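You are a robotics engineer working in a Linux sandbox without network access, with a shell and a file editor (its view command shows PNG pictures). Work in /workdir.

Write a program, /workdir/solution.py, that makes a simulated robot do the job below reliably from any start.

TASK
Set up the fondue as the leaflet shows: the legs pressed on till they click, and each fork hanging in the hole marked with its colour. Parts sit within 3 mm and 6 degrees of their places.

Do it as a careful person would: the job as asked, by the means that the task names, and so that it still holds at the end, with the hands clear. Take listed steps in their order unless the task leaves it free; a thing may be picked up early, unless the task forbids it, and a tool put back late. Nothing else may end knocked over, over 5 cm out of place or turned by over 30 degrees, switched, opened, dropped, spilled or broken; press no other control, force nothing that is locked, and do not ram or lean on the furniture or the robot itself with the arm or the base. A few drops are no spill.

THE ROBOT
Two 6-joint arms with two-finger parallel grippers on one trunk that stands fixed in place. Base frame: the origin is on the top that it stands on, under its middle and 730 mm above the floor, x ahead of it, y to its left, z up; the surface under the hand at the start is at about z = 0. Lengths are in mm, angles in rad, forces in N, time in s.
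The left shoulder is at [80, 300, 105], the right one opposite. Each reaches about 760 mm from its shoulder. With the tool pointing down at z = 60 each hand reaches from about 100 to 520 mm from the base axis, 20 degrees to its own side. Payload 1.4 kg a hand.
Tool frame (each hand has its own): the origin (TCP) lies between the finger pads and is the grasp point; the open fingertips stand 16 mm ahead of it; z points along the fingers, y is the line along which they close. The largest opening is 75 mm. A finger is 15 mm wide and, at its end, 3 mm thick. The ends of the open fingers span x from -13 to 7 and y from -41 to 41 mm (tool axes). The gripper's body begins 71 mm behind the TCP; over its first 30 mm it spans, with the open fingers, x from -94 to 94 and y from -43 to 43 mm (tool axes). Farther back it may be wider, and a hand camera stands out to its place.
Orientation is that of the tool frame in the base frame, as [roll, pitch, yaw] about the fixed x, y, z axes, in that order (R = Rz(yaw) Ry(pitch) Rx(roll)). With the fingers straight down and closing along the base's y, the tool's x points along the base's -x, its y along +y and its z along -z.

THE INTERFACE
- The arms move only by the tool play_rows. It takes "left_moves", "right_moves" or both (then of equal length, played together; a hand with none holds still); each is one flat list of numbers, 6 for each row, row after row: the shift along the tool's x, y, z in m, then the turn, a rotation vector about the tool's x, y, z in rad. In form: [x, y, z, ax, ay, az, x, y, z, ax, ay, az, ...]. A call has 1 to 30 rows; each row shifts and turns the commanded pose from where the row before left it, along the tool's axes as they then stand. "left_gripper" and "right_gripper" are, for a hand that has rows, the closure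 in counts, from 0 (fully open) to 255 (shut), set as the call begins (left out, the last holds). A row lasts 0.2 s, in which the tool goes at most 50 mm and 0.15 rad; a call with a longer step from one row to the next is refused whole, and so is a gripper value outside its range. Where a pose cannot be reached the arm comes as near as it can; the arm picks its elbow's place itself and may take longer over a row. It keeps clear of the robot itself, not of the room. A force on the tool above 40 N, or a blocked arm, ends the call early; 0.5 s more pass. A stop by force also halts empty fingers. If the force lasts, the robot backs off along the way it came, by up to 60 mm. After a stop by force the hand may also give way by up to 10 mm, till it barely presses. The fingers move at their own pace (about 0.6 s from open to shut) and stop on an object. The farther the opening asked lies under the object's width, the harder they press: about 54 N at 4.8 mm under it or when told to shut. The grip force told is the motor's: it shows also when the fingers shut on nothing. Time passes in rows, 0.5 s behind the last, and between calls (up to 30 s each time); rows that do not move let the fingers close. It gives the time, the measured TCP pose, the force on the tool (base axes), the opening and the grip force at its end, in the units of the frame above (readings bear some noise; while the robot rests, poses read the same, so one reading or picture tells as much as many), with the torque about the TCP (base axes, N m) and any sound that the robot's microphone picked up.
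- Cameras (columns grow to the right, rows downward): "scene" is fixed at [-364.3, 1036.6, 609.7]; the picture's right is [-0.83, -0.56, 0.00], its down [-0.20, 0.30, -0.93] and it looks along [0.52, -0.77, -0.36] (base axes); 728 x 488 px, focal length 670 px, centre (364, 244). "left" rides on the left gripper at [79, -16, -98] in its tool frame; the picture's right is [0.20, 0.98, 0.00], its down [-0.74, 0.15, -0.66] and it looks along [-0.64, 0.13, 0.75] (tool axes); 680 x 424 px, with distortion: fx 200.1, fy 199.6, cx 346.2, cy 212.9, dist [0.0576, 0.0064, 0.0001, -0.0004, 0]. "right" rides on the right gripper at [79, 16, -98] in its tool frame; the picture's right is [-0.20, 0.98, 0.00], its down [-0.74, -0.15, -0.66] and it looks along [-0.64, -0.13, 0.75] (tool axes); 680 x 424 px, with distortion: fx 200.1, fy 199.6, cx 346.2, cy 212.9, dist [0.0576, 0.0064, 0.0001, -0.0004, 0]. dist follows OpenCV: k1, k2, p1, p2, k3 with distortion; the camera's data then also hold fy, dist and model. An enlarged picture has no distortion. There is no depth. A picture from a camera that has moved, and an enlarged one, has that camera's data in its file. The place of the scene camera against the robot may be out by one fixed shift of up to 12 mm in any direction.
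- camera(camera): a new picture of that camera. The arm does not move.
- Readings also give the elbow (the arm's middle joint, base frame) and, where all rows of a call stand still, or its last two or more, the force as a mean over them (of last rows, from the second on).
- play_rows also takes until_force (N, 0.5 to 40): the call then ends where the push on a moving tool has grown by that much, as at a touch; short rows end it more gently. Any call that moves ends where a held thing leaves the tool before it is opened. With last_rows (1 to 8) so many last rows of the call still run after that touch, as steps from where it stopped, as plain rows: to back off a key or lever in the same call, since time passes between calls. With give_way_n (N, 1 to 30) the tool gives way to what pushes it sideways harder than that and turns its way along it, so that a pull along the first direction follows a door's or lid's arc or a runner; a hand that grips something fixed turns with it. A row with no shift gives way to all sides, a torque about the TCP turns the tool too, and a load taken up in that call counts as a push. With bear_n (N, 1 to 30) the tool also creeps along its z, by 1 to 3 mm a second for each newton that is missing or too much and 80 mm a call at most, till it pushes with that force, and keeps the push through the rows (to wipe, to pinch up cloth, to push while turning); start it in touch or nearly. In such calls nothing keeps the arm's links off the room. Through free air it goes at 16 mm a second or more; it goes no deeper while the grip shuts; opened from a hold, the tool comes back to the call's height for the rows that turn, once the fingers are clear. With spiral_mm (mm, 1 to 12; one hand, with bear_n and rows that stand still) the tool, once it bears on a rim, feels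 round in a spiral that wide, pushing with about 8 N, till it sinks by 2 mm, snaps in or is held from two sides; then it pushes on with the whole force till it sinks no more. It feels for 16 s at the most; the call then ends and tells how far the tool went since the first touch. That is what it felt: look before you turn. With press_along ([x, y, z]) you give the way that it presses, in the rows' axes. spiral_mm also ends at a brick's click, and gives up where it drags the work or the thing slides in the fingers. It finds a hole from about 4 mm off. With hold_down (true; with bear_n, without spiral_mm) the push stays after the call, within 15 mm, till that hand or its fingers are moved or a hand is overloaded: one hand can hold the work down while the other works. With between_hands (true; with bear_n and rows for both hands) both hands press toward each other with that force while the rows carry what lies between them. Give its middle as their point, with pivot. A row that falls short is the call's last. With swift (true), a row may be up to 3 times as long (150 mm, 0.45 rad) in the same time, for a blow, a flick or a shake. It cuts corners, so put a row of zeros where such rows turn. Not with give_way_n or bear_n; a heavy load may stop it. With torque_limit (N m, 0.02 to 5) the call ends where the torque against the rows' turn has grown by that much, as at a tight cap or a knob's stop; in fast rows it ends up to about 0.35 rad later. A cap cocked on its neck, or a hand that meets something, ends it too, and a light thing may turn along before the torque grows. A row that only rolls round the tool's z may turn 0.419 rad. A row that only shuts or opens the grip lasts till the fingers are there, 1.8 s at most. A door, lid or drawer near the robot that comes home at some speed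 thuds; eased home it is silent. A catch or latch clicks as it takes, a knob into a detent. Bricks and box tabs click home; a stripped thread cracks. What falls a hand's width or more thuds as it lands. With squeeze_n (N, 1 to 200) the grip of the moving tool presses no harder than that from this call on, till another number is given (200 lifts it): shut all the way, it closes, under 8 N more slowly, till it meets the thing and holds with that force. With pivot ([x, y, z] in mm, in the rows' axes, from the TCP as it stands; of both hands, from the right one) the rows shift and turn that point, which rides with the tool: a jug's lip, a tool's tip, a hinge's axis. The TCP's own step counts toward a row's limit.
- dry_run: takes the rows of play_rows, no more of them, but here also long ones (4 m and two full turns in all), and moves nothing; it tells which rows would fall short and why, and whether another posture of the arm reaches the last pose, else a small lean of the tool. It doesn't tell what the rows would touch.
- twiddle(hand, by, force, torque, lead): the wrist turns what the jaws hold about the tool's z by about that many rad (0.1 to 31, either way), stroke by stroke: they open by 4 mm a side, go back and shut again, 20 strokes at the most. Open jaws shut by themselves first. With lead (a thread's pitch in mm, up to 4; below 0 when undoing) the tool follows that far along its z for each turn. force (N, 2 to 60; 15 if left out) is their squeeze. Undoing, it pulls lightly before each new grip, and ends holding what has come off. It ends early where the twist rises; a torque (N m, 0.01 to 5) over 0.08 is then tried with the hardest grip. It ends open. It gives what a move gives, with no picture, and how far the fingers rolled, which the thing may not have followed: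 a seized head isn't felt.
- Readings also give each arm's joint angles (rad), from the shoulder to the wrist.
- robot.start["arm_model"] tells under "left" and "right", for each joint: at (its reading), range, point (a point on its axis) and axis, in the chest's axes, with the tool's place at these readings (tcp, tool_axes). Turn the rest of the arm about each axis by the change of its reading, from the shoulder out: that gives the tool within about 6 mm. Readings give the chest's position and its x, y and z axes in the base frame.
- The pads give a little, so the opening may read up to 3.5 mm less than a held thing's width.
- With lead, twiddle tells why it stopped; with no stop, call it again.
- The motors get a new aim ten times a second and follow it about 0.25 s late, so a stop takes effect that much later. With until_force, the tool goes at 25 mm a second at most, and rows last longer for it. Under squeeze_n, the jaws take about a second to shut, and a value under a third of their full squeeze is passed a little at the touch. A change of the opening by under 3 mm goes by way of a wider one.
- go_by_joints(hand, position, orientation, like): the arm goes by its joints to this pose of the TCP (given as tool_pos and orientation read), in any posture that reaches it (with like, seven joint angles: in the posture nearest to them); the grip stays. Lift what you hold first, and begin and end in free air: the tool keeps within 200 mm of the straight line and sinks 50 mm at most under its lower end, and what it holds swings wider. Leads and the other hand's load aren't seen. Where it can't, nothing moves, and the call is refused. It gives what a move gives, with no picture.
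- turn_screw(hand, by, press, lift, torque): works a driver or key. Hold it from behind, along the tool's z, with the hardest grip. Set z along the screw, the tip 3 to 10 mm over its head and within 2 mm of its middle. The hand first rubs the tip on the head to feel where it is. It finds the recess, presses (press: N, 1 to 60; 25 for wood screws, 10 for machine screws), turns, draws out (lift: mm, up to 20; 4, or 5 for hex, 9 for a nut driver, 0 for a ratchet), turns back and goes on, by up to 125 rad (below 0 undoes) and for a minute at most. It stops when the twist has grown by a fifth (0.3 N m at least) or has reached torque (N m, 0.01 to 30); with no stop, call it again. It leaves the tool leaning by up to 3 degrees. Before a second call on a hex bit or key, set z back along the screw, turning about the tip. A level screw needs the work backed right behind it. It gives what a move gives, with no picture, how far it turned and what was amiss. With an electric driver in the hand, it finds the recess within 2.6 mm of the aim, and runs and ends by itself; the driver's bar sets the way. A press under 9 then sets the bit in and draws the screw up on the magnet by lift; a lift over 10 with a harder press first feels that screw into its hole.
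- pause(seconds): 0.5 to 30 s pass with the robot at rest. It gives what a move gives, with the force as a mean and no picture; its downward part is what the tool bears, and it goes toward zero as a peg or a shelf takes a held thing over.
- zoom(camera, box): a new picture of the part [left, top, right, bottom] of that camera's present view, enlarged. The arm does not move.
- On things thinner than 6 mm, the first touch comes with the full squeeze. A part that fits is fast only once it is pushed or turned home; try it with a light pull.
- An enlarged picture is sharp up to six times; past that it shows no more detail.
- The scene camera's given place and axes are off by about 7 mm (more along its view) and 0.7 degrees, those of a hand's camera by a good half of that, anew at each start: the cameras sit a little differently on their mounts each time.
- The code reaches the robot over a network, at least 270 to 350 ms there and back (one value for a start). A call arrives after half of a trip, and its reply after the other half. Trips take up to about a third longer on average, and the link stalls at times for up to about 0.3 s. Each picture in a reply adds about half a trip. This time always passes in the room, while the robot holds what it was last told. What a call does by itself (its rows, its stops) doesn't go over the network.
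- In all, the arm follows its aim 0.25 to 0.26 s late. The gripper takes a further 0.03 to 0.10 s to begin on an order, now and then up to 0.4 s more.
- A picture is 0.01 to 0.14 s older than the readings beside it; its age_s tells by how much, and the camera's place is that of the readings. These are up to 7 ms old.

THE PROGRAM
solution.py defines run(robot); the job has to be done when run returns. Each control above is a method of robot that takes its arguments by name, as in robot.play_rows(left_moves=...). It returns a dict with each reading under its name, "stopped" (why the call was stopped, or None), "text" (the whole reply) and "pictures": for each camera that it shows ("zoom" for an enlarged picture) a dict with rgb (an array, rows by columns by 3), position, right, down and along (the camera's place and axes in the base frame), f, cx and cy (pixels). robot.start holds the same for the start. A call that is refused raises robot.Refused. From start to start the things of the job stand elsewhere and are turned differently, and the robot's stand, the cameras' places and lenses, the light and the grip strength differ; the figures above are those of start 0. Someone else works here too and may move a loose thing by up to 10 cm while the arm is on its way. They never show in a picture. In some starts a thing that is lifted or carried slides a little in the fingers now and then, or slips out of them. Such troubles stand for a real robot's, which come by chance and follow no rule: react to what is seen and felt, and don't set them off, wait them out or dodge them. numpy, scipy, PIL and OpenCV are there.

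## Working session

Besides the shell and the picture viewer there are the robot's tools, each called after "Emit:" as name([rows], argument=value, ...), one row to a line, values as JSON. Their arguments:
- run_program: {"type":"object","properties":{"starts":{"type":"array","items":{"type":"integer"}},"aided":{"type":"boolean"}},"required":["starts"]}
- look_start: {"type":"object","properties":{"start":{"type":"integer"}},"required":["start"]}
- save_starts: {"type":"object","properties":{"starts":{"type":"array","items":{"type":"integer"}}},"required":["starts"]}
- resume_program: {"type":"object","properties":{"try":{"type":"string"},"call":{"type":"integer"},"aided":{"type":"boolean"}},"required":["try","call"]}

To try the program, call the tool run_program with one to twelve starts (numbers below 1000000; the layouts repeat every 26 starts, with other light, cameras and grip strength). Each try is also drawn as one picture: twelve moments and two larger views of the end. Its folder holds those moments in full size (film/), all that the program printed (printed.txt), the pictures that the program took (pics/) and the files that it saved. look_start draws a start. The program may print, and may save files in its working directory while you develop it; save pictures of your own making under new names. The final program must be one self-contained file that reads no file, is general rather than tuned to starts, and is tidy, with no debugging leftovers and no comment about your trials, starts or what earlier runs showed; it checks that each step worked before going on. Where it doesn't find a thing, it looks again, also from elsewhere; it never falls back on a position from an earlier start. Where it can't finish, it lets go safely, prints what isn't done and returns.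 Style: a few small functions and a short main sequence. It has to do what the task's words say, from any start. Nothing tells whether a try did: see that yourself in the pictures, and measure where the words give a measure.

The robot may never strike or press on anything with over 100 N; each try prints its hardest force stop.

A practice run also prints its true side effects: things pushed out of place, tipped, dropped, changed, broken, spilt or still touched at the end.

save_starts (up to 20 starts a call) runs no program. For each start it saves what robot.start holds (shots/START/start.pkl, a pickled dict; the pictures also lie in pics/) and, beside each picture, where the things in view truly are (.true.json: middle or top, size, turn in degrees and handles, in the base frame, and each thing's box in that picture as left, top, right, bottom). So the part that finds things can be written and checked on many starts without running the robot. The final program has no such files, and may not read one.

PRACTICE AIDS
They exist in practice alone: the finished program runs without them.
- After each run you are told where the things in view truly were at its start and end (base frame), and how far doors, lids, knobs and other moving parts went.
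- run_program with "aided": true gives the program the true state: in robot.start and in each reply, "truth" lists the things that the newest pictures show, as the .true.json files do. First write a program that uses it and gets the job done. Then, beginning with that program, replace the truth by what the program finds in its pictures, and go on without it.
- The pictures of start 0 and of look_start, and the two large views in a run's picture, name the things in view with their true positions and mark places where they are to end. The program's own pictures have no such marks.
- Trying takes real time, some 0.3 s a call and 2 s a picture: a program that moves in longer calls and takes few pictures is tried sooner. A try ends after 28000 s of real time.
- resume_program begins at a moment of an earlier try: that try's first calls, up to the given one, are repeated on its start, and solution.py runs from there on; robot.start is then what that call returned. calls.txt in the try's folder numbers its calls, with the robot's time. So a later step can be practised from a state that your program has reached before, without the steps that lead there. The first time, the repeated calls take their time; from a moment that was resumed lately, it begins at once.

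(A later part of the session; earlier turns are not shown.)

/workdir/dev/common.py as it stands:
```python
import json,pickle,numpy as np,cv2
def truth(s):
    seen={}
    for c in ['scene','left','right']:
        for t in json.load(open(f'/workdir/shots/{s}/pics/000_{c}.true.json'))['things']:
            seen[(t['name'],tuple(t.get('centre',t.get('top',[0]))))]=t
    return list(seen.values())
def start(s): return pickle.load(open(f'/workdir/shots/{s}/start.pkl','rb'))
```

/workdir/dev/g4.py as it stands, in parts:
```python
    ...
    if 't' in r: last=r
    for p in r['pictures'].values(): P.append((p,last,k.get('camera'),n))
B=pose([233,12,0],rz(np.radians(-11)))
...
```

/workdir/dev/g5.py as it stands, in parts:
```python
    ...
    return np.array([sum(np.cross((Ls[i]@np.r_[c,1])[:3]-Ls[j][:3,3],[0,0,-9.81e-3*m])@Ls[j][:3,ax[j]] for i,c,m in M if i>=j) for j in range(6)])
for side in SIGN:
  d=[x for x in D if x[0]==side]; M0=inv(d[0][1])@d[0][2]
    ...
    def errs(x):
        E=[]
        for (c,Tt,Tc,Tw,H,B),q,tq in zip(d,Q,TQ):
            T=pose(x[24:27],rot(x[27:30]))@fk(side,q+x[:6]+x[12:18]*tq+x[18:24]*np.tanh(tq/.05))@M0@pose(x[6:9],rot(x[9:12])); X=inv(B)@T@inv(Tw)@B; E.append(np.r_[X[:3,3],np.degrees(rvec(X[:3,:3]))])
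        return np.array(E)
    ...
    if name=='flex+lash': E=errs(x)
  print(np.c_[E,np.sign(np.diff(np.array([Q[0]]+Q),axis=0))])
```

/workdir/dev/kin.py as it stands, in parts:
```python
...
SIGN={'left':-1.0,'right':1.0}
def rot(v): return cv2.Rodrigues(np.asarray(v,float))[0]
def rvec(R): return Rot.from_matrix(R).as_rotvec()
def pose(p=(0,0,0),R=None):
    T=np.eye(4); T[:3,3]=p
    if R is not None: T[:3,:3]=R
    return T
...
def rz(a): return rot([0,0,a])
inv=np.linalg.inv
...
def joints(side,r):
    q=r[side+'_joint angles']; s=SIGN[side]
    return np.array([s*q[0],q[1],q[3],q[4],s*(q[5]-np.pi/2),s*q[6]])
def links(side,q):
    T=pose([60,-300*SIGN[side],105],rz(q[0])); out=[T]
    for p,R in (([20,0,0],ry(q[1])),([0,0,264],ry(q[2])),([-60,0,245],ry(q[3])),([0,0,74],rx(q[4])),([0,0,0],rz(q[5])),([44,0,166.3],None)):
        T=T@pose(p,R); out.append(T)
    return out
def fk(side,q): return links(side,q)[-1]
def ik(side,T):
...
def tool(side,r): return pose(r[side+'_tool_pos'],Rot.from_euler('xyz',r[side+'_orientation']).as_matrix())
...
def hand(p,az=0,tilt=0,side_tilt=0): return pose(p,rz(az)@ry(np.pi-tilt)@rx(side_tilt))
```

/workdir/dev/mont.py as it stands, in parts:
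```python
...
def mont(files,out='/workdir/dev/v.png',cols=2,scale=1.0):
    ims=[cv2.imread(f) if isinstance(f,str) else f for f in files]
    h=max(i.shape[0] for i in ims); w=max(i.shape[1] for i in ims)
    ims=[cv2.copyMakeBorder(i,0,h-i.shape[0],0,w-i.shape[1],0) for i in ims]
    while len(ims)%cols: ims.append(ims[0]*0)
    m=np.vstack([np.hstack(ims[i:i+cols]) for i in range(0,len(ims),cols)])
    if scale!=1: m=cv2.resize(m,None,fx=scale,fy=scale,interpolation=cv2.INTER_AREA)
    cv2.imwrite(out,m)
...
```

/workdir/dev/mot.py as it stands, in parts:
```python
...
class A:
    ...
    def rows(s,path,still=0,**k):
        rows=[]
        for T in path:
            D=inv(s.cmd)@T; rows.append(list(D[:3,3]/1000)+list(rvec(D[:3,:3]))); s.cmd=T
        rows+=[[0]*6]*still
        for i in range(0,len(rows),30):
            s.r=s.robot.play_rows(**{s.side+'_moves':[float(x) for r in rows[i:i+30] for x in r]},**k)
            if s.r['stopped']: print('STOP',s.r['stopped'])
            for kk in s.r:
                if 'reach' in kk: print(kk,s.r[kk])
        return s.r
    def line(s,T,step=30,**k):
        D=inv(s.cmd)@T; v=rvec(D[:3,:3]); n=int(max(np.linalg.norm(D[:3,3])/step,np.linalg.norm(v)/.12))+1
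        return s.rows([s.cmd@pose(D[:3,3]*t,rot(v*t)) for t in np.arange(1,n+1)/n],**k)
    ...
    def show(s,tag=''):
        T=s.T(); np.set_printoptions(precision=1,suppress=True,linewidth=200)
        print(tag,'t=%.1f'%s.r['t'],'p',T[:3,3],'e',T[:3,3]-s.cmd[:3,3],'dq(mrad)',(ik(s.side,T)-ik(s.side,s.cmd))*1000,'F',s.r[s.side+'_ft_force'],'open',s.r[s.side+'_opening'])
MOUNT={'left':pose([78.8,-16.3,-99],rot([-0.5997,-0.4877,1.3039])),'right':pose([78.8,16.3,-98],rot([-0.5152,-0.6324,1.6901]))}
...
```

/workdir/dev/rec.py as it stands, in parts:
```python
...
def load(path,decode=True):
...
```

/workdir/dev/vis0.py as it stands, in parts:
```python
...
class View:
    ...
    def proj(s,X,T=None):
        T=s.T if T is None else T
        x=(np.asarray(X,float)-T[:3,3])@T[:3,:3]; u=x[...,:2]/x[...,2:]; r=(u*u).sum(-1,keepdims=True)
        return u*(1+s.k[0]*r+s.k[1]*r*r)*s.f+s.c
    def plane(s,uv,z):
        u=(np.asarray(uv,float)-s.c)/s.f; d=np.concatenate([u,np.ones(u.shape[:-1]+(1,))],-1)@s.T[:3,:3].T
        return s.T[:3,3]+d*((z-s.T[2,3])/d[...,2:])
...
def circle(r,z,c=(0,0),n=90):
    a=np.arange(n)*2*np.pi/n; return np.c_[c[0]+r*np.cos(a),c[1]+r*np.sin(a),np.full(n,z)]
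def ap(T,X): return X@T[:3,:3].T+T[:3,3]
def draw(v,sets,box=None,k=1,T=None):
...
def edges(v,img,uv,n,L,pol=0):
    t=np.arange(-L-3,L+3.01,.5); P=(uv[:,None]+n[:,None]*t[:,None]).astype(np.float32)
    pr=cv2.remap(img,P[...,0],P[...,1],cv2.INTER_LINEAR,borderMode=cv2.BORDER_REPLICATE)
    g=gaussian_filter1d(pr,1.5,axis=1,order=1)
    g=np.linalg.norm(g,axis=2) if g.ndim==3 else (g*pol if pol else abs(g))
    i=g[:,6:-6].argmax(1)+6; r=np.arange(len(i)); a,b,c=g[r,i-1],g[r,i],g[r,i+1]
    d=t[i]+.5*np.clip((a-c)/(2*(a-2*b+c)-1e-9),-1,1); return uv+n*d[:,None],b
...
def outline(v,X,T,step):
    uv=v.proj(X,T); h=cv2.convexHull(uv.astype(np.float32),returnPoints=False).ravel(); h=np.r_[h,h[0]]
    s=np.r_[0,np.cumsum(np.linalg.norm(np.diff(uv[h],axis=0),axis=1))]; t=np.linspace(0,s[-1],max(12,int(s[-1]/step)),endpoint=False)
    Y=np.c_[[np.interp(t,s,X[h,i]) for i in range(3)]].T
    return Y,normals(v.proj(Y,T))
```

```bash
cd /workdir/dev; cat > g6.py <<'E'
from vis0 import *; from mont import mont; from rec import load; import pickle,sys
np.set_printoptions(precision=2,suppress=True,linewidth=200)
L=load('../runs/007_start23/log.pkl'); P=[]
for i,(n,k,r) in enumerate(L):
    if 't' in r: last=r
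    if n=='zoom' and L[i-1][0]=='play_rows': P.append((r['pictures']['zoom'],last,k['camera'],L[i+2][2]['pictures'].get('zoom')))
B=pose([282,33,0],rz(np.radians(2)))
S=[circle(96,21,n=180),circle(49.8,21)]+[circle(13.9,21.05,c,40) for c in circle(80,0,n=4)]
D=[]
for p,last,cam,pb in P:
    v=View(p); T0=inv(B)@v.T; img=v.rgb.astype(np.float32); ch=img.max(2)-img.min(2)
    m=np.zeros(ch.shape,np.float32); cv2.fillConvexPoly(m,v.proj(S[0],T0).astype(np.int32),-.3); cv2.fillConvexPoly(m,v.proj(S[1],T0).astype(np.int32),0)
    for s in S[2:]: cv2.fillConvexPoly(m,v.proj(s,T0).astype(np.int32),1)
    sc=cv2.matchTemplate(cv2.copyMakeBorder(ch,120,120,120,120,0),m,cv2.TM_CCORR); d=np.array(cv2.minMaxLoc(sc)[3])-120
    c=v.proj([0,0,12],T0); a,b=[np.r_[(u-v.c)/v.f,1] for u in (c,c+d)]; T=T0@pose(R=rot(np.cross(b,a)/np.linalg.norm(a)/np.linalg.norm(b)))
    for Lr in (14,10,7,5,3,2,2):
        O=[outline(v,s,T,4) for s in (S if Lr<4 else S[2:])]; Y=np.vstack([o[0] for o in O]); n=np.vstack([o[1] for o in O])
        e,b=edges(v,img,v.proj(Y,T),n,Lr); ok=(b>2)&(e[:,0]>4)&(e[:,1]>4)&(e[:,0]<675)&(e[:,1]<419)
        r=least_squares(lambda x:((v.proj(Y,pose(x[:3],rot(x[3:]))@T)-e)*n).sum(1)[ok],np.zeros(6),loss='cauchy',f_scale=max(Lr/5,.4),x_scale=[1,1,1,.01,.01,.01]); T=pose(r.x[:3],rot(r.x[3:]))@T
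    def rf(x):
        return (((v.proj(Y,pose(x[:3],rot(x[3:6]))@T)-v.c)*(1+x[6])+v.c-e)*n).sum(1)[ok]
    r2=least_squares(rf,np.zeros(7),loss='cauchy',f_scale=.4,x_scale=[1,1,1,.01,.01,.01,.01])
    Tw=B@T; print('dp',Tw[:3,3]-v.T[:3,3],'dR',np.degrees(rvec(Tw[:3,:3]@v.T[:3,:3].T)),'%.2f'%np.median(abs(r.fun)),'f%% %.1f'%(r2.x[6]*100))
    D.append((cam,tool(cam,last),v.T,Tw,r.jac.T@r.jac,B,pb))
pickle.dump(D,open('d23.pkl','wb'))
E
python3 g6.py; sed -e "s/d5.pkl/d23.pkl/; s/for side in SIGN/for side in ['left']/; s/(c,Tt,Tc,Tw,H,B)/(c,Tt,Tc,Tw,H,B,_)/; s/print(np.c_\[E,np.sign(np.diff(np.array(\[Q\[0\]\]+Q),axis=0))\])/print(np.c_[E,np.sign(np.diff(np.array([Q[0]]+Q),axis=0)),np.array(TQ)[:,1:5]])/" g5.py > g7.py; python3 g7.py | sed 's/  */ /g'
```

```text
dp [  1.71   3.49 -10.7 ] dR [ 4.27 -0.95  0.32] 0.14 f% -0.5
dp [ 2.05  4.59 -8.58] dR [4.04 1.67 0.45] 0.26 f% -0.5
dp [ 6.66  4.75 -3.24] dR [ 4.29 -0.64  0.57] 0.46 f% -2.9
dp [ 5.59  5.36 -2.81] dR [4.27 0.37 0.41] 0.30 f% -0.4
dp [ 2.66  5.57 -2.32] dR [3.87 1.32 0.53] 0.23 f% -0.2
dp [ 1.94  4.05 -7.42] dR [3.98 1.72 0.52] 0.43 f% -2.8
dp [ 6.12  4.08 -3.54] dR [2.7  2.96 0.3 ] 0.17 f% 0.3
dp [ 8.4   0.27 -2.36] dR [3.48 3.42 0.55] 0.20 f% -0.2
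dp [  1.86   4.45 -10.85] dR [3.77 2.25 0.76] 0.37 f% -1.9
dp [13.15 -0.59 -4.42] dR [2.19 4.34 0.11] 0.17 f% 0.4
dp [ 10.31 -13.23 -38.07] dR [12.55 -0.09  3.52] 0.90 f% 1.6
dp [ 5.37  4.1  -5.19] dR [ 4.38 -0.7   0.55] 0.18 f% -0.3
dp [ 4.77 -0.01  3.73] dR [3.38 2.65 0.4 ] 0.25 f% -0.7
dp [  7.38   9.22 -13.77] dR [4.12 1.45 0.77] 0.18 f% 0.3
dp [ 9.9   5.   -9.41] dR [2.74 3.63 0.55] 0.18 f% 0.4
dp [ 9.77  2.35 -5.7 ] dR [3.02 3.44 0.49] 0.25 f% 0.9
dp [ 4.64  4.57 -3.01] dR [3.86 2.13 0.99] 0.24 f% -0.5
dp [  8.07   8.59 -12.99] dR [3.73 2.13 0.8 ] 0.22 f% 0.5
dp [ -0.53   1.14 -10.28] dR [3.25 2.49 0.45] 0.39 f% -0.3
dp [ 5.1   5.2  -7.06] dR [ 4.48 -0.53  0.57] 0.16 f% -0.0
dp [ 4.24  6.36 -0.73] dR [4.39 0.55 0.52] 0.20 f% -0.5
dp [ 5.7   5.51 -1.31] dR [4.07 0.49 0.67] 0.20 f% -0.4
dp [13.28  3.58 -6.22] dR [3.51 2.31 4.91] 1.04 f% 0.6
dp [11.27 -4.88 -8.22] dR [6.36 0.14 5.98] 1.01 f% 1.0
dp [4.07 6.34 0.61] dR [4.59 0.36 0.51] 0.36 f% -0.0
dp [  5.61   5.05 -12.03] dR [3.75 2.43 0.43] 0.26 f% 0.4
mount spread [1.25 0.68 0.36] [ 80.21 -16.62 -98.98]
left mount 21761.1 [9.3 6.29 4.75 1.86 1.63 1.55] 
 off [ 0. 0. 0. 0. -0. 0.] mount [ 3.3 -1.2 0.36] [ 1.48 -0.06 1.7 ] flex [-0. 0. 0. 0. -0. 0.] lash [-0. 0. 0. 0. 0. 0.] [-0. 0. 0.] [0. 0. 0.]
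left offs 1529.0 [2.93 3.14 1.47 1.59 0.56 1.28] 
 off [ 1.35 1.64 -0.82 3.68 -0.5 0.35] mount [-4.28 -2.05 3.54] [-0.48 0.6 0.61] flex [ 0. -0. 0. 0. -0. -0.] lash [-0. 0. 0. -0. -0. -0.] [-0. -0. -0.] [ 0. -0. -0.]
left flex 1463.8 [2.8 3.17 1.49 1.57 0.5 1.24] 
 off [ 1.41 2.38 0.13 2.48 -0.38 0.4 ] mount [-3.94 0.86 -0.66] [-0.63 0.62 0.64] flex [ 0. -1.15 -0.3 3.79 -39.58 -0. ] lash [-0. -0. 0. -0. 0. 0.] [-0. 0. -0.] [ 0. -0. -0.]
left flex+lash 1436.9 [2.63 3.08 1.64 1.57 0.48 1.24] 
 off [ 1.43 2.09 0.22 2.24 -0.38 0.43] mount [-4.01 0.7 -0.51] [-0.62 0.62 0.64] flex [ 0. -1.07 -0.72 4.21 -74.15 0. ] lash [-0. 4.06 0.43 4.35 8.32 -0. ] [-0. 0. 0.] [ 0. -0. -0.]
left +base 1192.0 [1.91 2.37 1.1 1.54 0.49 1.26] 
 off [ 2.02 -1.38 2.32 2.84 0.06 -0.4 ] mount [-2.48 9.45 -8.06] [-0.54 0.49 0.39] flex [ 0. 1.83 -1.57 -5.96 -64.29 0. ] lash [-0. -2.67 4.49 5.51 3.2 -0. ] [ 8.13 -2.27 -17.18] [ 1.13 -0.39 -1.45]
[[ 2.67 -1.47 2.86 -0.21 0.23 0.43 0. 0. 0. 0. 0. 0. 8.96 5.66 0.62 0.3 ]
 [ 2.33 0.85 -2.03 -0.7 -0.23 0.41 1. -1. 1. -1. 1. -1. 8.25 6. 0.84 0.1 ]
 [-1.67 -0.47 2.78 0.05 -0.61 0.28 -1. -1. 1. 1. -1. -1. 5.49 5.75 0.5 0.29]
 [-0.71 2.66 -1.85 0.81 -0.03 0.83 1. 1. -1. 1. 1. -1. 7.28 5.4 0.35 0.21]
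 [-2.28 2.47 -0.77 0.2 -0.2 0.71 1. -1. 1. -1. 1. 1. 3.8 6.09 0.84 0.11]
 [-1.09 -1.63 -0.18 -0.78 0.38 0.4 1. 1. -1. 1. 1. 1. 3.93 5.54 0.77 0.01]
 [-0.39 1.7 -1.44 0.54 0.5 0.83 1. 1. -1. -1. 1. -1. 8.08 5.78 0.59 -0.2 ]
 [-0.75 -0.05 0.42 -0.41 0.05 0.67 -1. -1. 1. -1. 1. 1. 6.7 5.81 0.67 -0.24]
 [ 1.99 -0.97 -0.22 -0.59 -0.17 0.23 -1. -1. -1. -1. -1. 1. 4.7 5.78 1.04 0.01]
 [ 0.83 0.45 2.46 -0.48 0.05 0.72 1. 1. -1. 1. 1. -1. 6.26 5.35 0.48 -0.32]
 [-0.95 -6.73 1.88 -7.14 1.88 -1.52 -1. 1. -1. -1. -1. -1. 9.34 5.59 0.56 0.23]
 [-0.56 -1.47 2.5 -0.24 -0.32 0.19 -1. -1. 1. -1. -1. 1. 6.44 5.75 0.52 0.29]
 [-2.36 1.21 -1.45 -0.51 0.07 0.85 1. 1. -1. 1. 1. -1. 6.42 5.45 0.29 -0.16]
 [ 0.25 2.97 0.7 1.31 0.25 1.23 -1. 1. -1. -1. -1. -1. 8.73 5.45 0.78 0.22]
 [-1.85 2.81 -1.48 0.68 0.53 0.36 1. -1. 1. -1. 1. 1. 6.83 5.8 0.53 -0.13]
 [-3.25 1.72 -0.22 0.37 0.54 0.59 1. -1. 1. -1. 1. 1. 4.8 5.87 0.62 -0.17]
 [-0.57 1.03 0.36 0.54 -0.17 0.73 -1. -1. -1. 1. -1. 1. 3.85 5.72 0.87 -0.06]
 [-1.21 2.58 -0.52 1.11 0.72 0.74 -1. 1. -1. 1. -1. -1. 9.5 5.31 0.67 0.14]
 [ 3.69 3.63 -1.4 -0.42 -0.07 0.47 1. -1. 1. -1. 1. 1. 6.18 5.86 1.02 0.04]
 [-2.75 -3.18 1.73 -0.45 0.25 0.2 -1. -1. 1. 1. -1. -1. 4.91 5.81 0.65 0.2 ]
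 [-3.93 -2.8 1.11 -0.37 0.13 0.67 1. -1. -1. 1. 1. -1. 3.61 5.59 0.64 0.03]
 [-3.34 1.96 -0.45 0.69 -0.27 0.57 1. 1. 1. -1. -1. -1. 3.91 5.74 0.59 0.18]
 [ 8.17 3.19 -3.71 1.92 -0.55 -3.31 1. 1. -1. 1. -1. -1. 7.74 5.64 0.48 0.21]
 [-2.54 -8.6 -1.36 -0.9 0.1 -4.25 -1. -1. 1. -1. 1. 1. 6.77 5.89 0.65 0.19]
 [-3.68 -4.24 0.72 -0.95 0.3 0.64 1. -1. -1. 1. 1. 1. 4.81 5.41 0.37 -0.04]
 [ 1.34 3.12 -0.29 0.9 0.6 1.01 1. 1. -1. -1. -1. -1. 8.1 5.7 0.88 0.01]]
```

```bash
cd /workdir/dev; cat > g8.py <<'E'
from vis0 import *; import pickle
np.set_printoptions(precision=2,suppress=True,linewidth=200)
def torques(side,q):
    Ls=links(side,q); M=[(1,[0,0,130],1.4),(2,[-50,0,120],1.0),(3,[-20,0,55],.47),(4,[0,0,0],.4),(5,[0,0,70],.75)]; ax=[2,1,1,1,0,2]
    return np.array([sum(np.cross((Ls[i]@np.r_[c,1])[:3]-Ls[j][:3,3],[0,0,-9.81e-3*m])@Ls[j][:3,ax[j]] for i,c,m in M if i>=j) for j in range(6)])
for f,side,bad in (('d23.pkl','left',(0,10,22,23)),('d5.pkl','left',(0,)),('d5.pkl','right',(0,))):
  d=[x[:6] for x in pickle.load(open(f,'rb')) if x[0]==side]; Ms=np.array([inv(x[1])@x[2] for x in d]); M0=Ms[0].copy(); M0[:3,3]=Ms[:,:3,3].mean(0)
  A=np.vstack([np.c_[x[1][:3,:3],np.eye(3)] for x in d]); b=np.concatenate([x[2][:3,3]-x[1][:3,3] for x in d]); s=np.linalg.lstsq(A,b)[0]; print('given cam = tool*m + w',s,(A@s-b).std())
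  Q=[ik(side,x[1]) for x in d]; TQ=[torques(side,q) for q in Q]; S=np.clip(np.diff(np.array([Q[0]]+Q),axis=0)/.01,-1,1)
  e=[1e-7]
  for name,sig in (('offs',[.05]*6+[10]*3+[.01]*3+e*24),('dir',[.05]*6+[10]*3+[.01]*3+e*18+[.01]*6),('dir+flex',[.05]*6+[10]*3+[.01]*3+[.05]*6+e*12+[.01]*6),('dir+flex+lash',[.05]*6+[10]*3+[.01]*3+[.05]*6+[.01]*6+e*6+[.01]*6),('+base',[.05]*6+[10]*3+[.01]*3+[.05]*6+[.01]*6+[5,5,5,.02,.02,.02]+[.01]*6)):
    sig=np.array(sig)
    def errs(x):
        E=[]
        for i,((c,Tt,Tc,Tw,H,B),q,tq,s) in enumerate(zip(d,Q,TQ,S)):
            if i in bad: continue
            T=pose(x[24:27],rot(x[27:30]))@fk(side,q+x[:6]+x[12:18]*tq+x[18:24]*np.tanh(tq/.05)+x[30:36]*s)@M0@pose(x[6:9],rot(x[9:12])); X=inv(B)@T@inv(Tw)@B; E.append(np.r_[X[:3,3],np.degrees(rvec(X[:3,:3]))])
        return np.array(E)
    sig[29]=.005
    r=least_squares(lambda z:np.r_[(errs(z*sig)/[.5,.5,.5,.3,.3,.2]).ravel(),z],np.zeros(36)); x=r.x*sig
    print(side,name,'%.1f'%r.cost,np.sqrt((errs(x)**2).mean(0)),'\n   off',np.degrees(x[:6]),'mount',x[6:9],np.degrees(x[9:12]),'flex',x[12:18]*1e3,'lash',x[18:24]*1e3,x[24:27],np.degrees(x[27:30]),'dir',x[30:]*1e3)
E
python3 g8.py | sed 's/  */ /g; s/-0\. /0. /g; s/\[ *0\. 0\. 0\.[ 0.]*\]/-/g'
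```

```text
given cam = tool*m + w [ 78.63 -16.33 -97.88 0.75 1.09 1.53] 0.16190298821547203
left offs 259.5 [1.28 0.94 1.04 0.3 0.52 0.25] 
 off [ 2.77 0.05 1.9 2.77 -0.66 -0.3 ] mount [-2.64 3.32 -0.18] [-0.26 0.25 0.22] flex [0. 0. 0. 0. 0. -0.] lash - - [ 0. 0. -2.53] dir [0. 0. 0. 0. 0. -0.]
left dir 239.2 [1.28 0.73 1. 0.3 0.53 0.22] 
 off [ 2.85 0.03 2.05 2.62 -0.63 -0.31] mount [-2.65 3.61 -0.76] [-0.27 0.25 0.22] flex - lash - [0. 0. -0.] [0. 0. -2.56] dir [-2.66 -0.43 -1.05 -0.03 -1.38 -1.13]
left dir+flex 181.4 [0.88 0.67 0.71 0.36 0.46 0.16] 
 off [ 3.05 -1.46 7.07 1.43 -0.64 -0.43] mount [-2.92 5.53 -1.94] [-0.12 0.28 0.24] flex [ 0. 2.13 -11.55 11.5 -4.75 0. ] lash [0. 0. 0. 0. 0. -0.] [0. 0. -0.] [ 0. 0. -2.94] dir [-2.17 -1.51 -0.03 0.69 -0.86 -1.32]
left dir+flex+lash 166.2 [0.78 0.68 0.75 0.35 0.42 0.15] 
 off [ 2.97 -1.26 6.78 1.45 -0.64 -0.34] mount [-3.02 5.03 -1.58] [-0.12 0.28 0.25] flex [ 0. 1.98 -12.19 11.69 -30.92 0. ] lash [ 0. -0.88 4.73 1.02 5.53 0. ] [0. 0. -0.] [ 0. 0. -2.77] dir [-2. -1.64 0.03 0.56 -1.39 -1.52]
left +base 34.8 [0.29 0.33 0.32 0.2 0.2 0.08] 
 off [-0.05 -0.28 1.78 3.33 -0.31 -0.93] mount [-2. 4.56 -0.08] [-0.08 0.21 0.15] flex [0. 1.5 -2.16 4.26 5.78 0. ] lash [0. -0.2 1.24 2.33 1.33 0. ] [18.1 0.26 -7.88] [ 0.01 -1.16 -0.31] dir [-2.85 -0.82 -0.19 -0.54 -0.59 -1.19]
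given cam = tool*m + w [ 78.67 -16.33 -98.1 -0.71 0.64 1.1 ] 0.14164647561270385
left offs 148.9 [0.69 0.75 0.69 0.64 0.88 0.33] 
 off [-1.61 0.57 -0.06 -1.58 0.3 -0.09] mount [ 2.64 -4.09 5.01] [-0.12 0.13 0.08] flex [0. 0. 0. 0. 0. -0.] lash [0. 0. 0. 0. 0. -0.] [ 0. 0. -0.] [ 0. 0. 2.13] dir [0. 0. 0. 0. 0. -0.]
left dir 132.0 [0.51 0.72 0.67 0.6 0.86 0.28] 
 off [-1.69 0.54 -0.11 -1.5 0.23 -0.23] mount [ 2.94 -4.08 5.38] [-0.1 0.09 0.04] flex - lash - - [ 0. 0. 2.07] dir [-2.37 -1.42 -1.55 -1.63 -1.83 -1.48]
left dir+flex 123.8 [0.63 0.71 0.7 0.61 0.78 0.32] 
 off [-1.71 -0.07 0.18 -2.04 0.1 -0.53] mount [ 2.72 -1.99 3.14] [-0.15 0.15 0.07] flex [ 0. 1.41 2.19 -5.94 -14.16 0. ] lash - - [ 0. 0. 1.75] dir [-2.39 -2.83 -1.84 -1.62 -1.65 -1.12]
left dir+flex+lash 118.6 [0.54 0.69 0.76 0.6 0.77 0.29] 
 off [-1.72 -0.04 0.26 -1.94 0.07 -0.56] mount [ 2.76 -2.12 3.06] [-0.12 0.14 0.06] flex [ 0. 1.23 1.86 -6.44 -30.24 0. ] lash [0. -0.03 0.18 -1.35 3.71 0. ] [0. 0. -0.] [ 0. 0. 1.74] dir [-2.37 -2.77 -1.77 -1.76 -1.25 -1.58]
left +base 20.5 [0.22 0.18 0.31 0.18 0.28 0.22] 
 off [-0.18 0.81 1.63 -1.86 0.71 -1.07] mount [ 3.88 -2.79 4.52] [-0.11 0.03 -0.07] flex [ 0. 1.24 -2.95 7.59 14.24 0. ] lash [ 0. 0.57 1.14 -1.3 2.96 0. ] [-1.77 0.08 -1.44] [-0.41 -2.18 0.03] dir [-2.72 -0.07 -0.18 -0.17 0.2 -2.17]
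given cam = tool*m + w [ 77.38 16.1 -96.25 -0.66 0.45 0.2 ] 0.1365556690606926
right offs 139.3 [0.73 0.62 0.48 0.52 0.95 0.43] 
 off [ 0.88 0.35 0.42 -1.69 -0.46 -1.14] mount [ 0.18 -3.8 -14.15] [-0.29 -0.11 -0.17] flex [0. 0. 0. 0. 0. -0.] lash - [0. 0. -0.] [0. 0. -1.54] dir [0. 0. 0. 0. 0. -0.]
right dir 121.6 [0.4 0.6 0.44 0.52 0.93 0.37] 
 off [ 0.93 0.36 0.29 -1.6 -0.47 -1.22] mount [ 0.35 -4.03 -13.61] [-0.29 -0.14 -0.19] flex - lash [0. 0. 0. 0. 0. -0.] - [0. 0. -1.63] dir [-2.17 -0.06 -0.6 -0.14 0. -1.31]
right dir+flex 107.8 [0.48 0.53 0.61 0.51 0.77 0.38] 
 off [ 0.94 0.15 2.21 -2.81 -0.45 -1.13] mount [ 0.58 -0.34 -18.29] [-0.41 -0.15 -0.21] flex [ 0. 0.3 -1.08 -7.45 -37.37 0. ] lash [0. 0. 0. 0. 0. -0.] [0. 0. -0.] [0. 0. -1.51] dir [-2.61 -0.15 -0.19 0.46 -0.56 -1.26]
right dir+flex+lash 104.9 [0.43 0.51 0.66 0.49 0.75 0.36] 
 off [ 0.99 0.14 2.05 -2.64 -0.41 -1.12] mount [ 0.54 -0.86 -17.66] [-0.41 -0.12 -0.18] flex [ 0. 0.33 -1.43 -4.09 -52.49 0. ] lash [ 0. 0.1 1.43 -1.84 3.01 0. ] [ 0. 0. -0.] [0. 0. -1.54] dir [-3.39 -0.15 -0.1 0.5 -1.22 -1.17]
right +base 33.6 [0.32 0.27 0.23 0.33 0.28 0.31] 
 off [-0.73 0.49 2.74 -2.48 -0.82 -1.09] mount [ -0.48 -1.26 -15.83] [-0.27 -0.06 -0.11] flex [ 0. 0.36 -3.8 3.4 -11.05 0. ] lash [0. 0.34 1.91 -1.73 1.5 0. ] [-5.19 1.16 -1.1 ] [ 0.08 -1.46 -0.09] dir [-3.17 0.42 0.07 0.38 -1. -0.9 ]
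```

```bash
cd /workdir/dev; cat > g9.py <<'E'
from vis0 import *; from common import *; from mont import mont; from rec import load
np.set_printoptions(precision=1,suppress=True,linewidth=200)
V={s:View(start(s)['pictures']['scene']) for s in (0,1,3,4,11,25)}
def tri(obs): 
    r=least_squares(lambda X:np.concatenate([V[s].proj(X)-u for s,u in obs.items()]),[0,0,100]); return r.x,abs(r.fun).max()
print(tri({0:(527,292),1:(341,293),3:(496,279),11:(315,349)}),tri({0:(665,30),1:(283,140),3:(620,82),11:(120,49)}))
T=pose([588,181,0],rz(np.radians(-13)))
print([ap(inv(T),V[4].plane(u,z)) for u,z in (((156,71),265),((369,4),265),((208,187),0),((383,129),0))])
def ball(v,c,r):
    d=c-v.T[:3,3]; d/=np.linalg.norm(d); a=np.cross(d,[0,0,1]); a/=np.linalg.norm(a); b=np.cross(d,a); t=np.linspace(0,6.28,120)[:,None]; return c+r*(a*np.cos(t)+b*np.sin(t))
out=[]
for s in (25,11):
    v=V[s]; S=[circle(52,0),circle(52,45),circle(42,45),circle(42,90)]+[ball(v,np.array([-5-.23*(z-95),0,z]),24) for z in (120,200,300,400)]
    for side in SIGN:
        Ls=links(side,joints(side,start(s)))
        for i,c,r in [(0,(0,0,-70),42),(0,(20,0,0),50),(1,(0,0,70),38),(1,(0,0,130),35),(1,(0,0,200),38),(1,(0,0,264),50),(2,(-55,0,50),45),(2,(-60,0,120),30),(2,(-60,0,180),30),(2,(-60,0,245),42),(3,(-55,0,74),38),(4,(0,0,0),34),(6,(-44,0,-125),32),(6,(-44,0,-90),32)]:
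            S.append(ball(v,ap(Ls[i],np.array(c,float)),r))
    out.append(draw(v,S))
L=load('../runs/005_start5/log.pkl'); P=[p for n,k,r in L for p in r['pictures'].values()]
out+=[(255*(P[j]['rgb'][...,::-1]/255)**.6).astype(np.uint8) for j in (32,30,53,52)]
mont(out)
E
python3 g9.py
```

```text
(array([ -8.5,   4.7, 113.3]), np.float64(4.130264349812251)) (array([-161.9,   -6.8,  547. ]), np.float64(7.965403834264862))
[array([ 54.7, 193.6, 265. ]), array([  34. , -252.6,  265. ]), array([-90.3, 197.7,   0. ]), array([-112.2, -227.7,    0. ])]
```

View /workdir/dev/v.png

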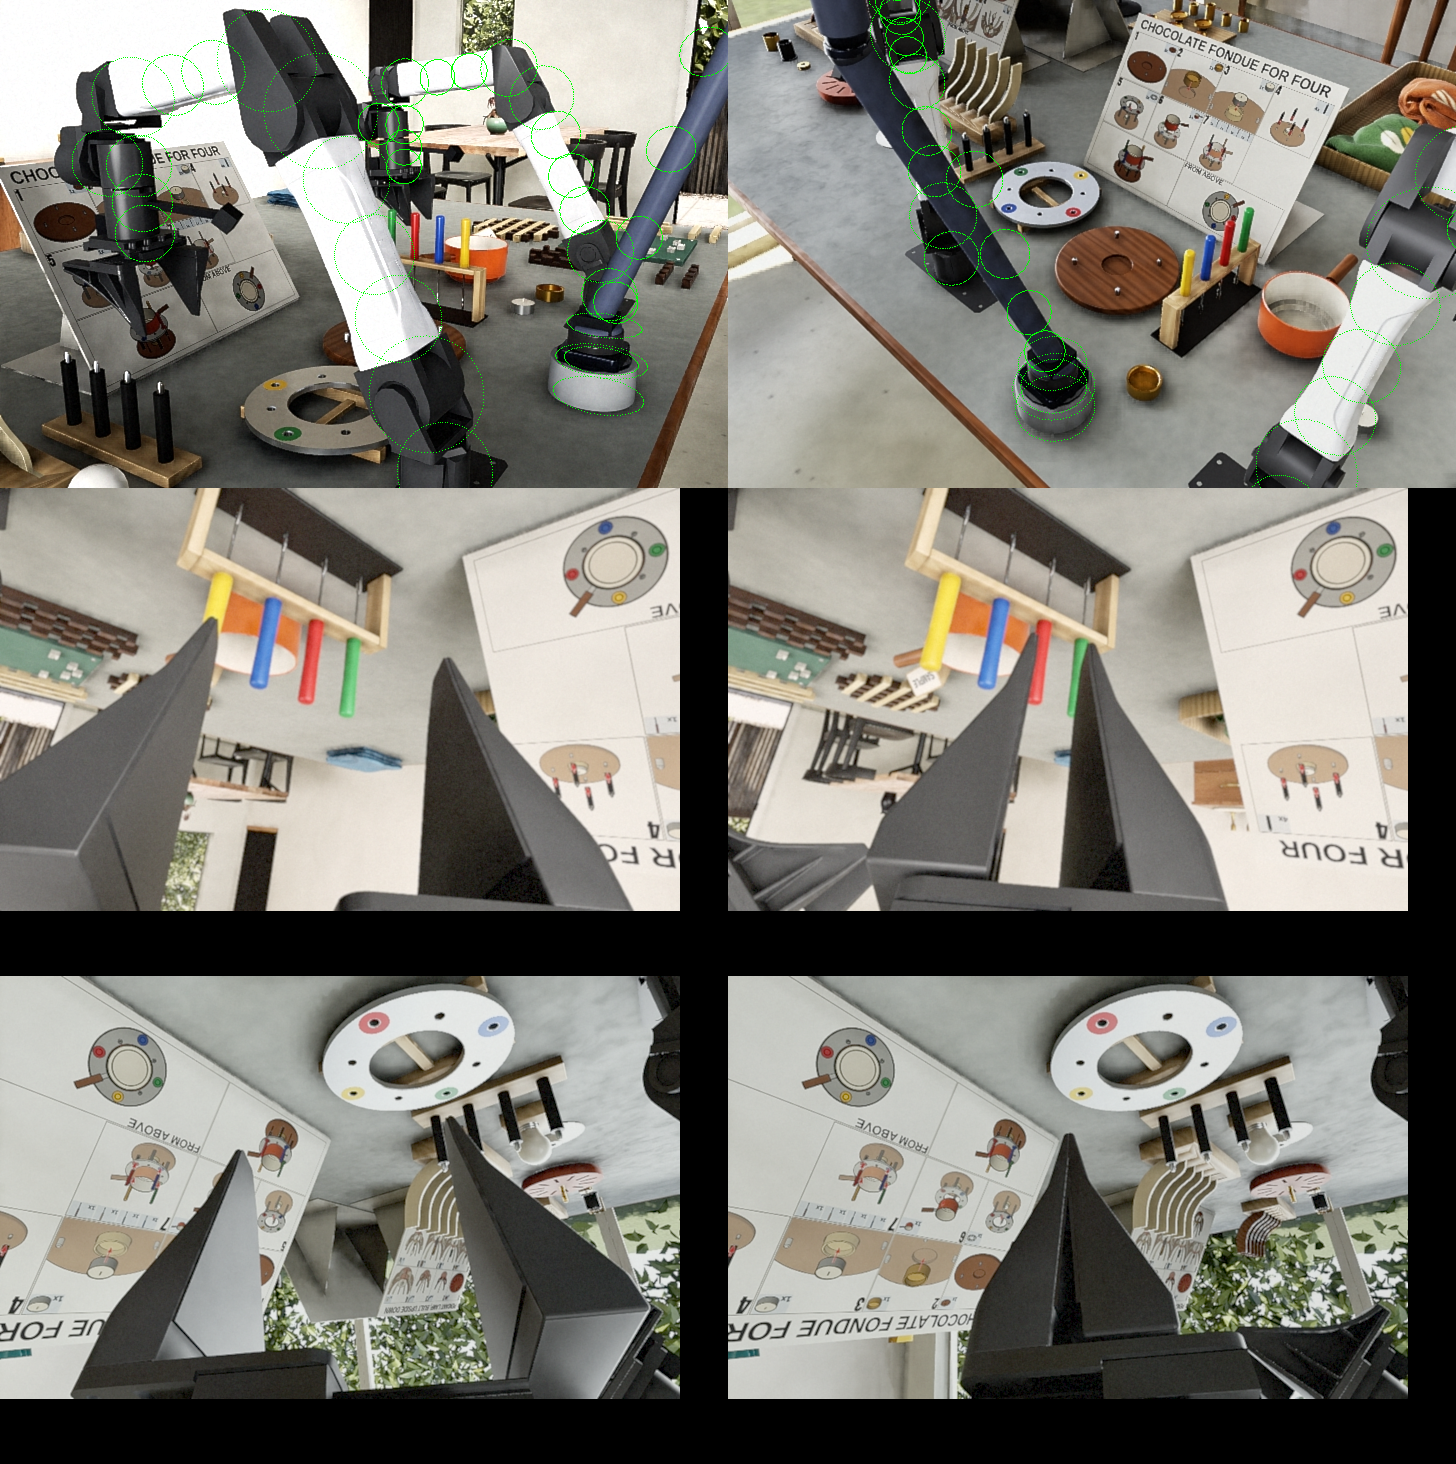

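```bash
cd /workdir/dev; cat > c1.py <<'E'
from common import *
np.set_printoptions(precision=2,suppress=True,linewidth=200)
R={}; W=[]
for s in range(26):
    d=start(s)
    for c in ('scene','left','right'):
        rgb=d['pictures'][c]['rgb'].astype(np.float32); mx=rgb.max(2); g=(mx-rgb.min(2)<.25*mx)&(mx>50)&(mx<230); w=np.median(rgb[g]/rgb[g].mean(1,keepdims=True),0); W.append(w)
        hsv=cv2.cvtColor(rgb/w/255,cv2.COLOR_RGB2HSV); hsv[...,0]=(hsv[...,0]+60)%360-60
        for t in json.load(open(f'../shots/{s}/pics/000_{c}.true.json'))['things']:
            if 'box' not in t: continue
            x0,y0,x1,y1=t['box']
            if x0<0 or y0<0 or x1>rgb.shape[1] or y1>rgb.shape[0]: continue
            p=hsv[y0:y1,x0:x1].reshape(-1,3); n=t['name']; q=p[(p[:,1]>.3)&(p[:,2]>.15)]
            if len(q)<.15*len(p) or len(q)<20: continue
            m=np.median(q,0)
            if n=='fondue fork': n+=str(np.argmin(abs(m[0]-np.array([-5,50,130,220]))))
            R.setdefault(n,[]).append(np.r_[m,np.percentile(q[:,0],[15,85])])
print('wb',np.percentile(W,[0,50,100],axis=0))
for n in sorted(R): print(n,len(R[n]),'H',np.percentile(np.array(R[n])[:,0],[0,10,50,90,100]),'S',np.percentile(np.array(R[n])[:,1],[0,10,50,90]),'V',np.percentile(np.array(R[n])[:,2],[0,50,100]),np.median(R[n],0)[3:])
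E
python3 c1.py | sed 's/  */ /g'
cat > f1.py <<'E'
from vis0 import *; from common import *; from mont import mont; from rec import load
np.set_printoptions(precision=2,suppress=True,linewidth=200)
G=[]
for f in ('005_start5','007_start23'):
    L=load(f'../runs/{f}/log.pkl'); by={}
    for i,(n,k,r) in enumerate(L):
        if 't' in r: last=r
        c=k.get('camera')
        if c in SIGN and (n=='camera' or k['box'][0]==170) and last[c+'_opening']>40: v=View(list(r['pictures'].values())[0]); by.setdefault(c,[]).append((v,inv(tool(c,last))@v.T,last[c+'_opening']))
    G+=[g[-6:] for g in by.values()]
for s in range(26):
    d=start(s)
    for c in SIGN: v=View(d['pictures'][c]); G.append([(v,inv(tool(c,d))@v.T,75.)])
Ds=[0,10,20,32,48,62]
def lines(g,op):
    d=np.arange(2,60,1.5); out=[]
    for s in (1,-1):
        out.append((np.c_[7+0*d,s*(op/2+np.interp(d,Ds,g[:6])),16-d],s)); dd=d[d<42]
        out.append((np.c_[np.interp(dd,Ds,g[6:12]),s*(op/2+g[12]*dd+g[13]),16-dd],-s))
        y=np.linspace(.3,1.4,4); out.append((np.c_[g[14]+0*y,s*(op/2+y),16+0*y],s))
    return out
g0=np.array([1.8,3,4.1,7.5,14.5,21, -4,-13,-23,-35,-53,-80, .03,0,6]); g=g0.copy(); X=np.zeros((len(G),6))
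def sample(v,T,op,g):
    Ls=lines(g,op); U=[v.proj(l,T) for l,s in Ls]; N=[]
    for u,(l,s) in zip(U,Ls): t=np.gradient(u,axis=0); n=np.c_[t[:,1],-t[:,0]]*s; N.append(n/np.linalg.norm(n,axis=1)[:,None])
    return np.vstack(U),np.vstack(N)
mv=lambda M,x:M@pose(x[:3],rot(x[3:]))
for it,Lr in enumerate((14,10,7,5,3,2,2,1.5,1.5,1.5,1.5,1.5)):
    O=[]
    for i,grp in enumerate(G):
        o=[]
        for v,M,op in grp:
            u,n=sample(v,mv(M,X[i]),op,g); e,b=edges(v,v.rgb.mean(2).astype(np.float32),u,n,Lr*v.f[0]/200,1); o.append((v,M,op,e,n,b>2))
        res=lambda x,g,o=o:np.concatenate([((v.proj(np.vstack([l for l,s in lines(g,op)]),mv(M,x))-e)*n).sum(1)[ok] for v,M,op,e,n,ok in o])
        X[i]=least_squares(lambda x:np.r_[res(x,g),x/[8,8,14,.005,.005,.005]*.4],X[i],loss='soft_l1',f_scale=Lr/5,x_scale=[1,1,1,.002,.002,.002]).x if it>5 else np.r_[least_squares(lambda x:res(np.r_[x,0,0,0],g),X[i,:3],loss='cauchy',f_scale=Lr/5).x,0,0,0]; O.append(res)
    if it>3:
        r=least_squares(lambda g:np.r_[np.concatenate([f(x,g) for f,x in zip(O,X)]),(g-g0)*np.r_[[.3]*6,[.3]*6,10,1,1]],g,loss='cauchy',f_scale=.3); g=r.x
print(g,np.median(abs(r.fun))); print(X[:3]); print(np.median(X,0),X.std(0)*[1,1,1,57,57,57],np.percentile(X[:,:3],[0,10,90,100],axis=0).T); print(X[3+10:3+12],X[3+46])
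v,M,op=G[0][-1]; v2,M2,op2=G[1][-1]
mont([draw(v,[l for l,s in lines(g,op)],T=mv(M,X[0])),draw(v2,[l for l,s in lines(g,op2)],T=mv(M2,X[1]))])
E
python3 f1.py
```

```text
wb [[0.94 1. 0.88]
 [1.01 1.02 0.96]
 [1.07 1.06 1.05]]
bulb block 10 H [30.44 31.52 33.33 34.32 34.47] S [0.38 0.38 0.42 0.49] V [0.24 0.51 0.83] [31.64 35.71]
burner cup 29 H [31.4 32.08 35.03 36.43 37.95] S [0.75 0.76 0.86 0.89] V [0.27 0.4 0.61] [32.05 38.16]
fondue board 26 H [18.79 19.77 21.58 22. 22.7 ] S [0.5 0.56 0.64 0.71] V [0.22 0.42 0.58] [20.03 22.95]
fondue fork0 26 H [ 0.47 1.32 3.16 11.53 19.03] S [0.55 0.59 0.72 0.8 ] V [0.42 0.67 0.81] [ 0.59 18.35]
fondue fork1 32 H [34.08 39.13 46.15 52.39 55.03] S [0.49 0.53 0.67 0.75] V [0.41 0.8 0.99] [34.24 52.28]
fondue fork2 22 H [ 96.42 108.28 129.26 133.25 140.02] S [0.45 0.49 0.54 0.61] V [0.32 0.55 0.76] [ 50.99 134.1 ]
fondue fork3 26 H [217.64 220.31 224.01 225.78 226.81] S [0.46 0.51 0.64 0.72] V [0.43 0.65 0.82] [ 31.72 230.52]
fondue leg 62 H [30.21 30.56 31.32 32.52 33.41] S [0.34 0.37 0.41 0.49] V [0.23 0.44 0.73] [29.51 33.05]
fondue pot 30 H [15.46 16.13 19.75 20.98 21.61] S [0.49 0.53 0.71 0.8 ] V [0.49 0.66 0.85] [14.65 23.95]
fork holder 10 H [22.19 30.28 32.44 34.9 35.44] S [0.49 0.5 0.53 0.6 ] V [0.47 0.6 0.71] [20.75 50.3 ]
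lamp slat 18 H [32.58 32.81 35.92 39.07 39.5 ] S [0.39 0.4 0.47 0.54] V [0.25 0.35 0.63] [32.09 39.67]
leaflet 3 H [25.87 26.41 28.58 31.51 32.24] S [0.47 0.48 0.51 0.54] V [0.37 0.55 0.58] [20.34 37.56]
light bulb 2 H [32.45 32.53 32.82 33.11 33.18] S [0.43 0.43 0.45 0.46] V [0.37 0.51 0.65] [31.32 34.38]
locking plate 1 H [226.87 226.87 226.87 226.87 226.87] S [0.33 0.33 0.33 0.33] V [0.25 0.25 0.25] [224.87 229.09]
peg board 6 H [31.38 31.45 31.86 32.65 32.8 ] S [0.36 0.37 0.43 0.48] V [0.33 0.43 0.57] [29.98 34.17]
pot ring 2 H [225.29 225.6 226.83 228.06 228.37] S [0.35 0.35 0.35 0.35] V [0.23 0.24 0.25] [124.41 229.55]
ring rest 2 H [225.17 225.53 226.98 228.42 228.79] S [0.35 0.35 0.35 0.36] V [0.21 0.23 0.25] [213.1 229.67]
[  1.02   3.24   4.79   7.66  14.51  20.31   2.21 -11.01 -20.37 -30.17 -43.6  -80.     0.04  -1.1    5.04] 0.15392840020443577
[[  4.28  -1.54   7.45   0.01  -0.01   0.  ]
 [ -6.58  -1.18 -10.88   0.01   0.04  -0.03]
 [ -1.21   2.17  -0.45   0.     0.    -0.  ]]
[ 0.02 -0.82 -0.45  0.   -0.   -0.  ] [2.42 2.86 4.88 0.21 0.39 0.29] [[ -6.87  -2.3    2.94   4.45]
 [ -6.35  -3.68   3.61   5.73]
 [-10.88  -3.51   7.71  11.42]]
[[ 2.05 -1.39  7.84  0.01  0.01  0.  ]
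 [-1.03 -1.52 -9.75  0.    0.   -0.01]] [-2.28  2.07  0.31  0.    0.    0.  ]
```

View /workdir/dev/v.png

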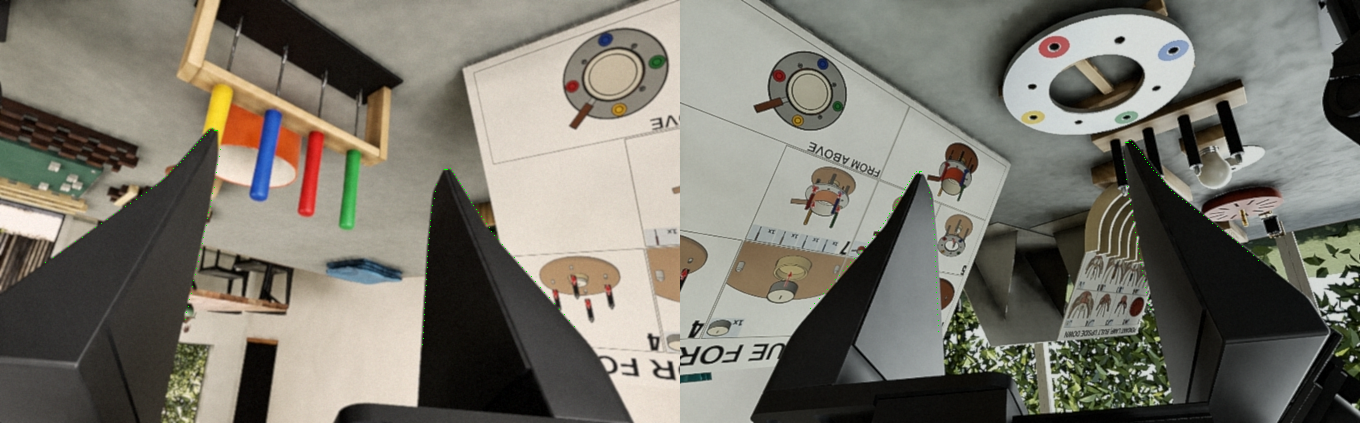

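```bash
cd /workdir; cat > solution.py <<'E'
import sys; sys.path.insert(0,'/workdir/dev')
from mot import *; from rec import Rec
def run(robot):
    robot=Rec(robot); s='right'; a=A(robot,s); rng=np.random.default_rng(1)
    P=np.array([400,-390,110.]); az=-.3; d=np.array([7,11,13,9,9,9])*1e-3; sg=np.array([1,1,-1,-1,-1,1])
    a.line(hand(P+[0,0,30],az,.35))
    def pr(tag): print(tag,'e',np.round(a.T()[:3,3]-a.cmd[:3,3],1),'z',a.T()[2,3],np.round((ik(s,a.T())-ik(s,a.cmd))*1e3),a.r[s+'_ft_force'])
    def dither(T,amp,rep=1,sg=sg): q=ik(s,T); a.rows([fk(s,q+sg*d*m*(-1)**k) for k,m in enumerate(amp) for _ in range(rep)]+[T])
    pr('arr')
    for i in range(3): a.rows([],10); pr('still')
    for i in range(2): a.r=robot.pause(seconds=3); pr('pause')
    for mode in ('d1','d2','d3','d4','d5','ff','ff2'):
        E=[]
        for i in range(8):
            T=hand(P+rng.uniform(-1,1,3)*(15 if i%2==0 else 3),az,.35); q=ik(s,T)
            if mode=='ff': a.line(fk(s,q+.8*d*np.sign(q-ik(s,a.T()))),step=3); a.line(T)
            elif mode=='ff2':
                a.line(T)
                for k in range(2): e=q-ik(s,a.T()); a.line(fk(s,q+.9*d*np.sign(e)*(abs(e)>.0015)),step=2); a.line(T)
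            else:
                a.line(T); dither(T,*{'d1':(np.linspace(2,.6,10),1),'d2':(np.linspace(3,.8,20),1),'d3':(np.linspace(1.7,.6,12),2),'d4':(np.linspace(2,.8,28),1),'d5':(np.linspace(2,.8,16),1,np.array([1,1,-1,1,-1,1]))}[mode])
            E.append(np.r_[a.T()[:3,3]-T[:3,3],(ik(s,a.T())-q)*1e3])
        np.set_printoptions(precision=1,suppress=True,linewidth=200); print(mode,'mean',np.mean(E,0),'std',np.std(E,0))
    a.line(hand([380,-390,100],az,0))
    for c in (0,100,180,255): a.rows([],4,right_gripper=c); robot.zoom(camera=s,box=[230,140,470,290])
    T=hand([400,-390,45],az,.35); a.line(T); dither(T,np.linspace(2,.8,16)); pr('hover')
    for z in range(40,0,-4): a.line(hand([400,-390,z],az,.35),step=2); pr('down')
    a.rows([],5); pr('hold'); a.rows([],5); pr('hold')
    a.line(T); dither(T,np.linspace(2,.8,16)); pr('after plain')
    a.line(hand([400,-390,0],az,.35),step=4,until_force=10); pr('until'); print([k for k in a.r if not k.startswith(('left_','right_'))],a.r['stopped'])
    a.line(T); dither(T,np.linspace(2,.8,16)); pr('after until'); a.cmd=a.T(); a.line(hand([400,-390,35],az,.35))
    a.rows([],12,bear_n=15,press_along=[float(x) for x in -a.cmd[2,:3]]); pr('bear'); print({k:v for k,v in a.r.items() if not k.startswith(('left_','right_','text','chest'))})
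    a.line(hand([400,-390,65],az,.35)); dither(a.cmd,np.linspace(2,.8,16)); pr('after bear'); a.cmd=a.T(); a.line(hand([400,-390,35],az,.35))
    a.rows([],3,bear_n=15,spiral_mm=4,press_along=[float(x) for x in -a.cmd[2,:3]]); pr('spiral'); print({k:v for k,v in a.r.items() if not k.startswith(('left_','right_','text','chest'))})
    a.line(hand([400,-390,65],az,.35)); dither(a.cmd,np.linspace(2,.8,16)); pr('after spiral')
E
```

```text
(no output)
```

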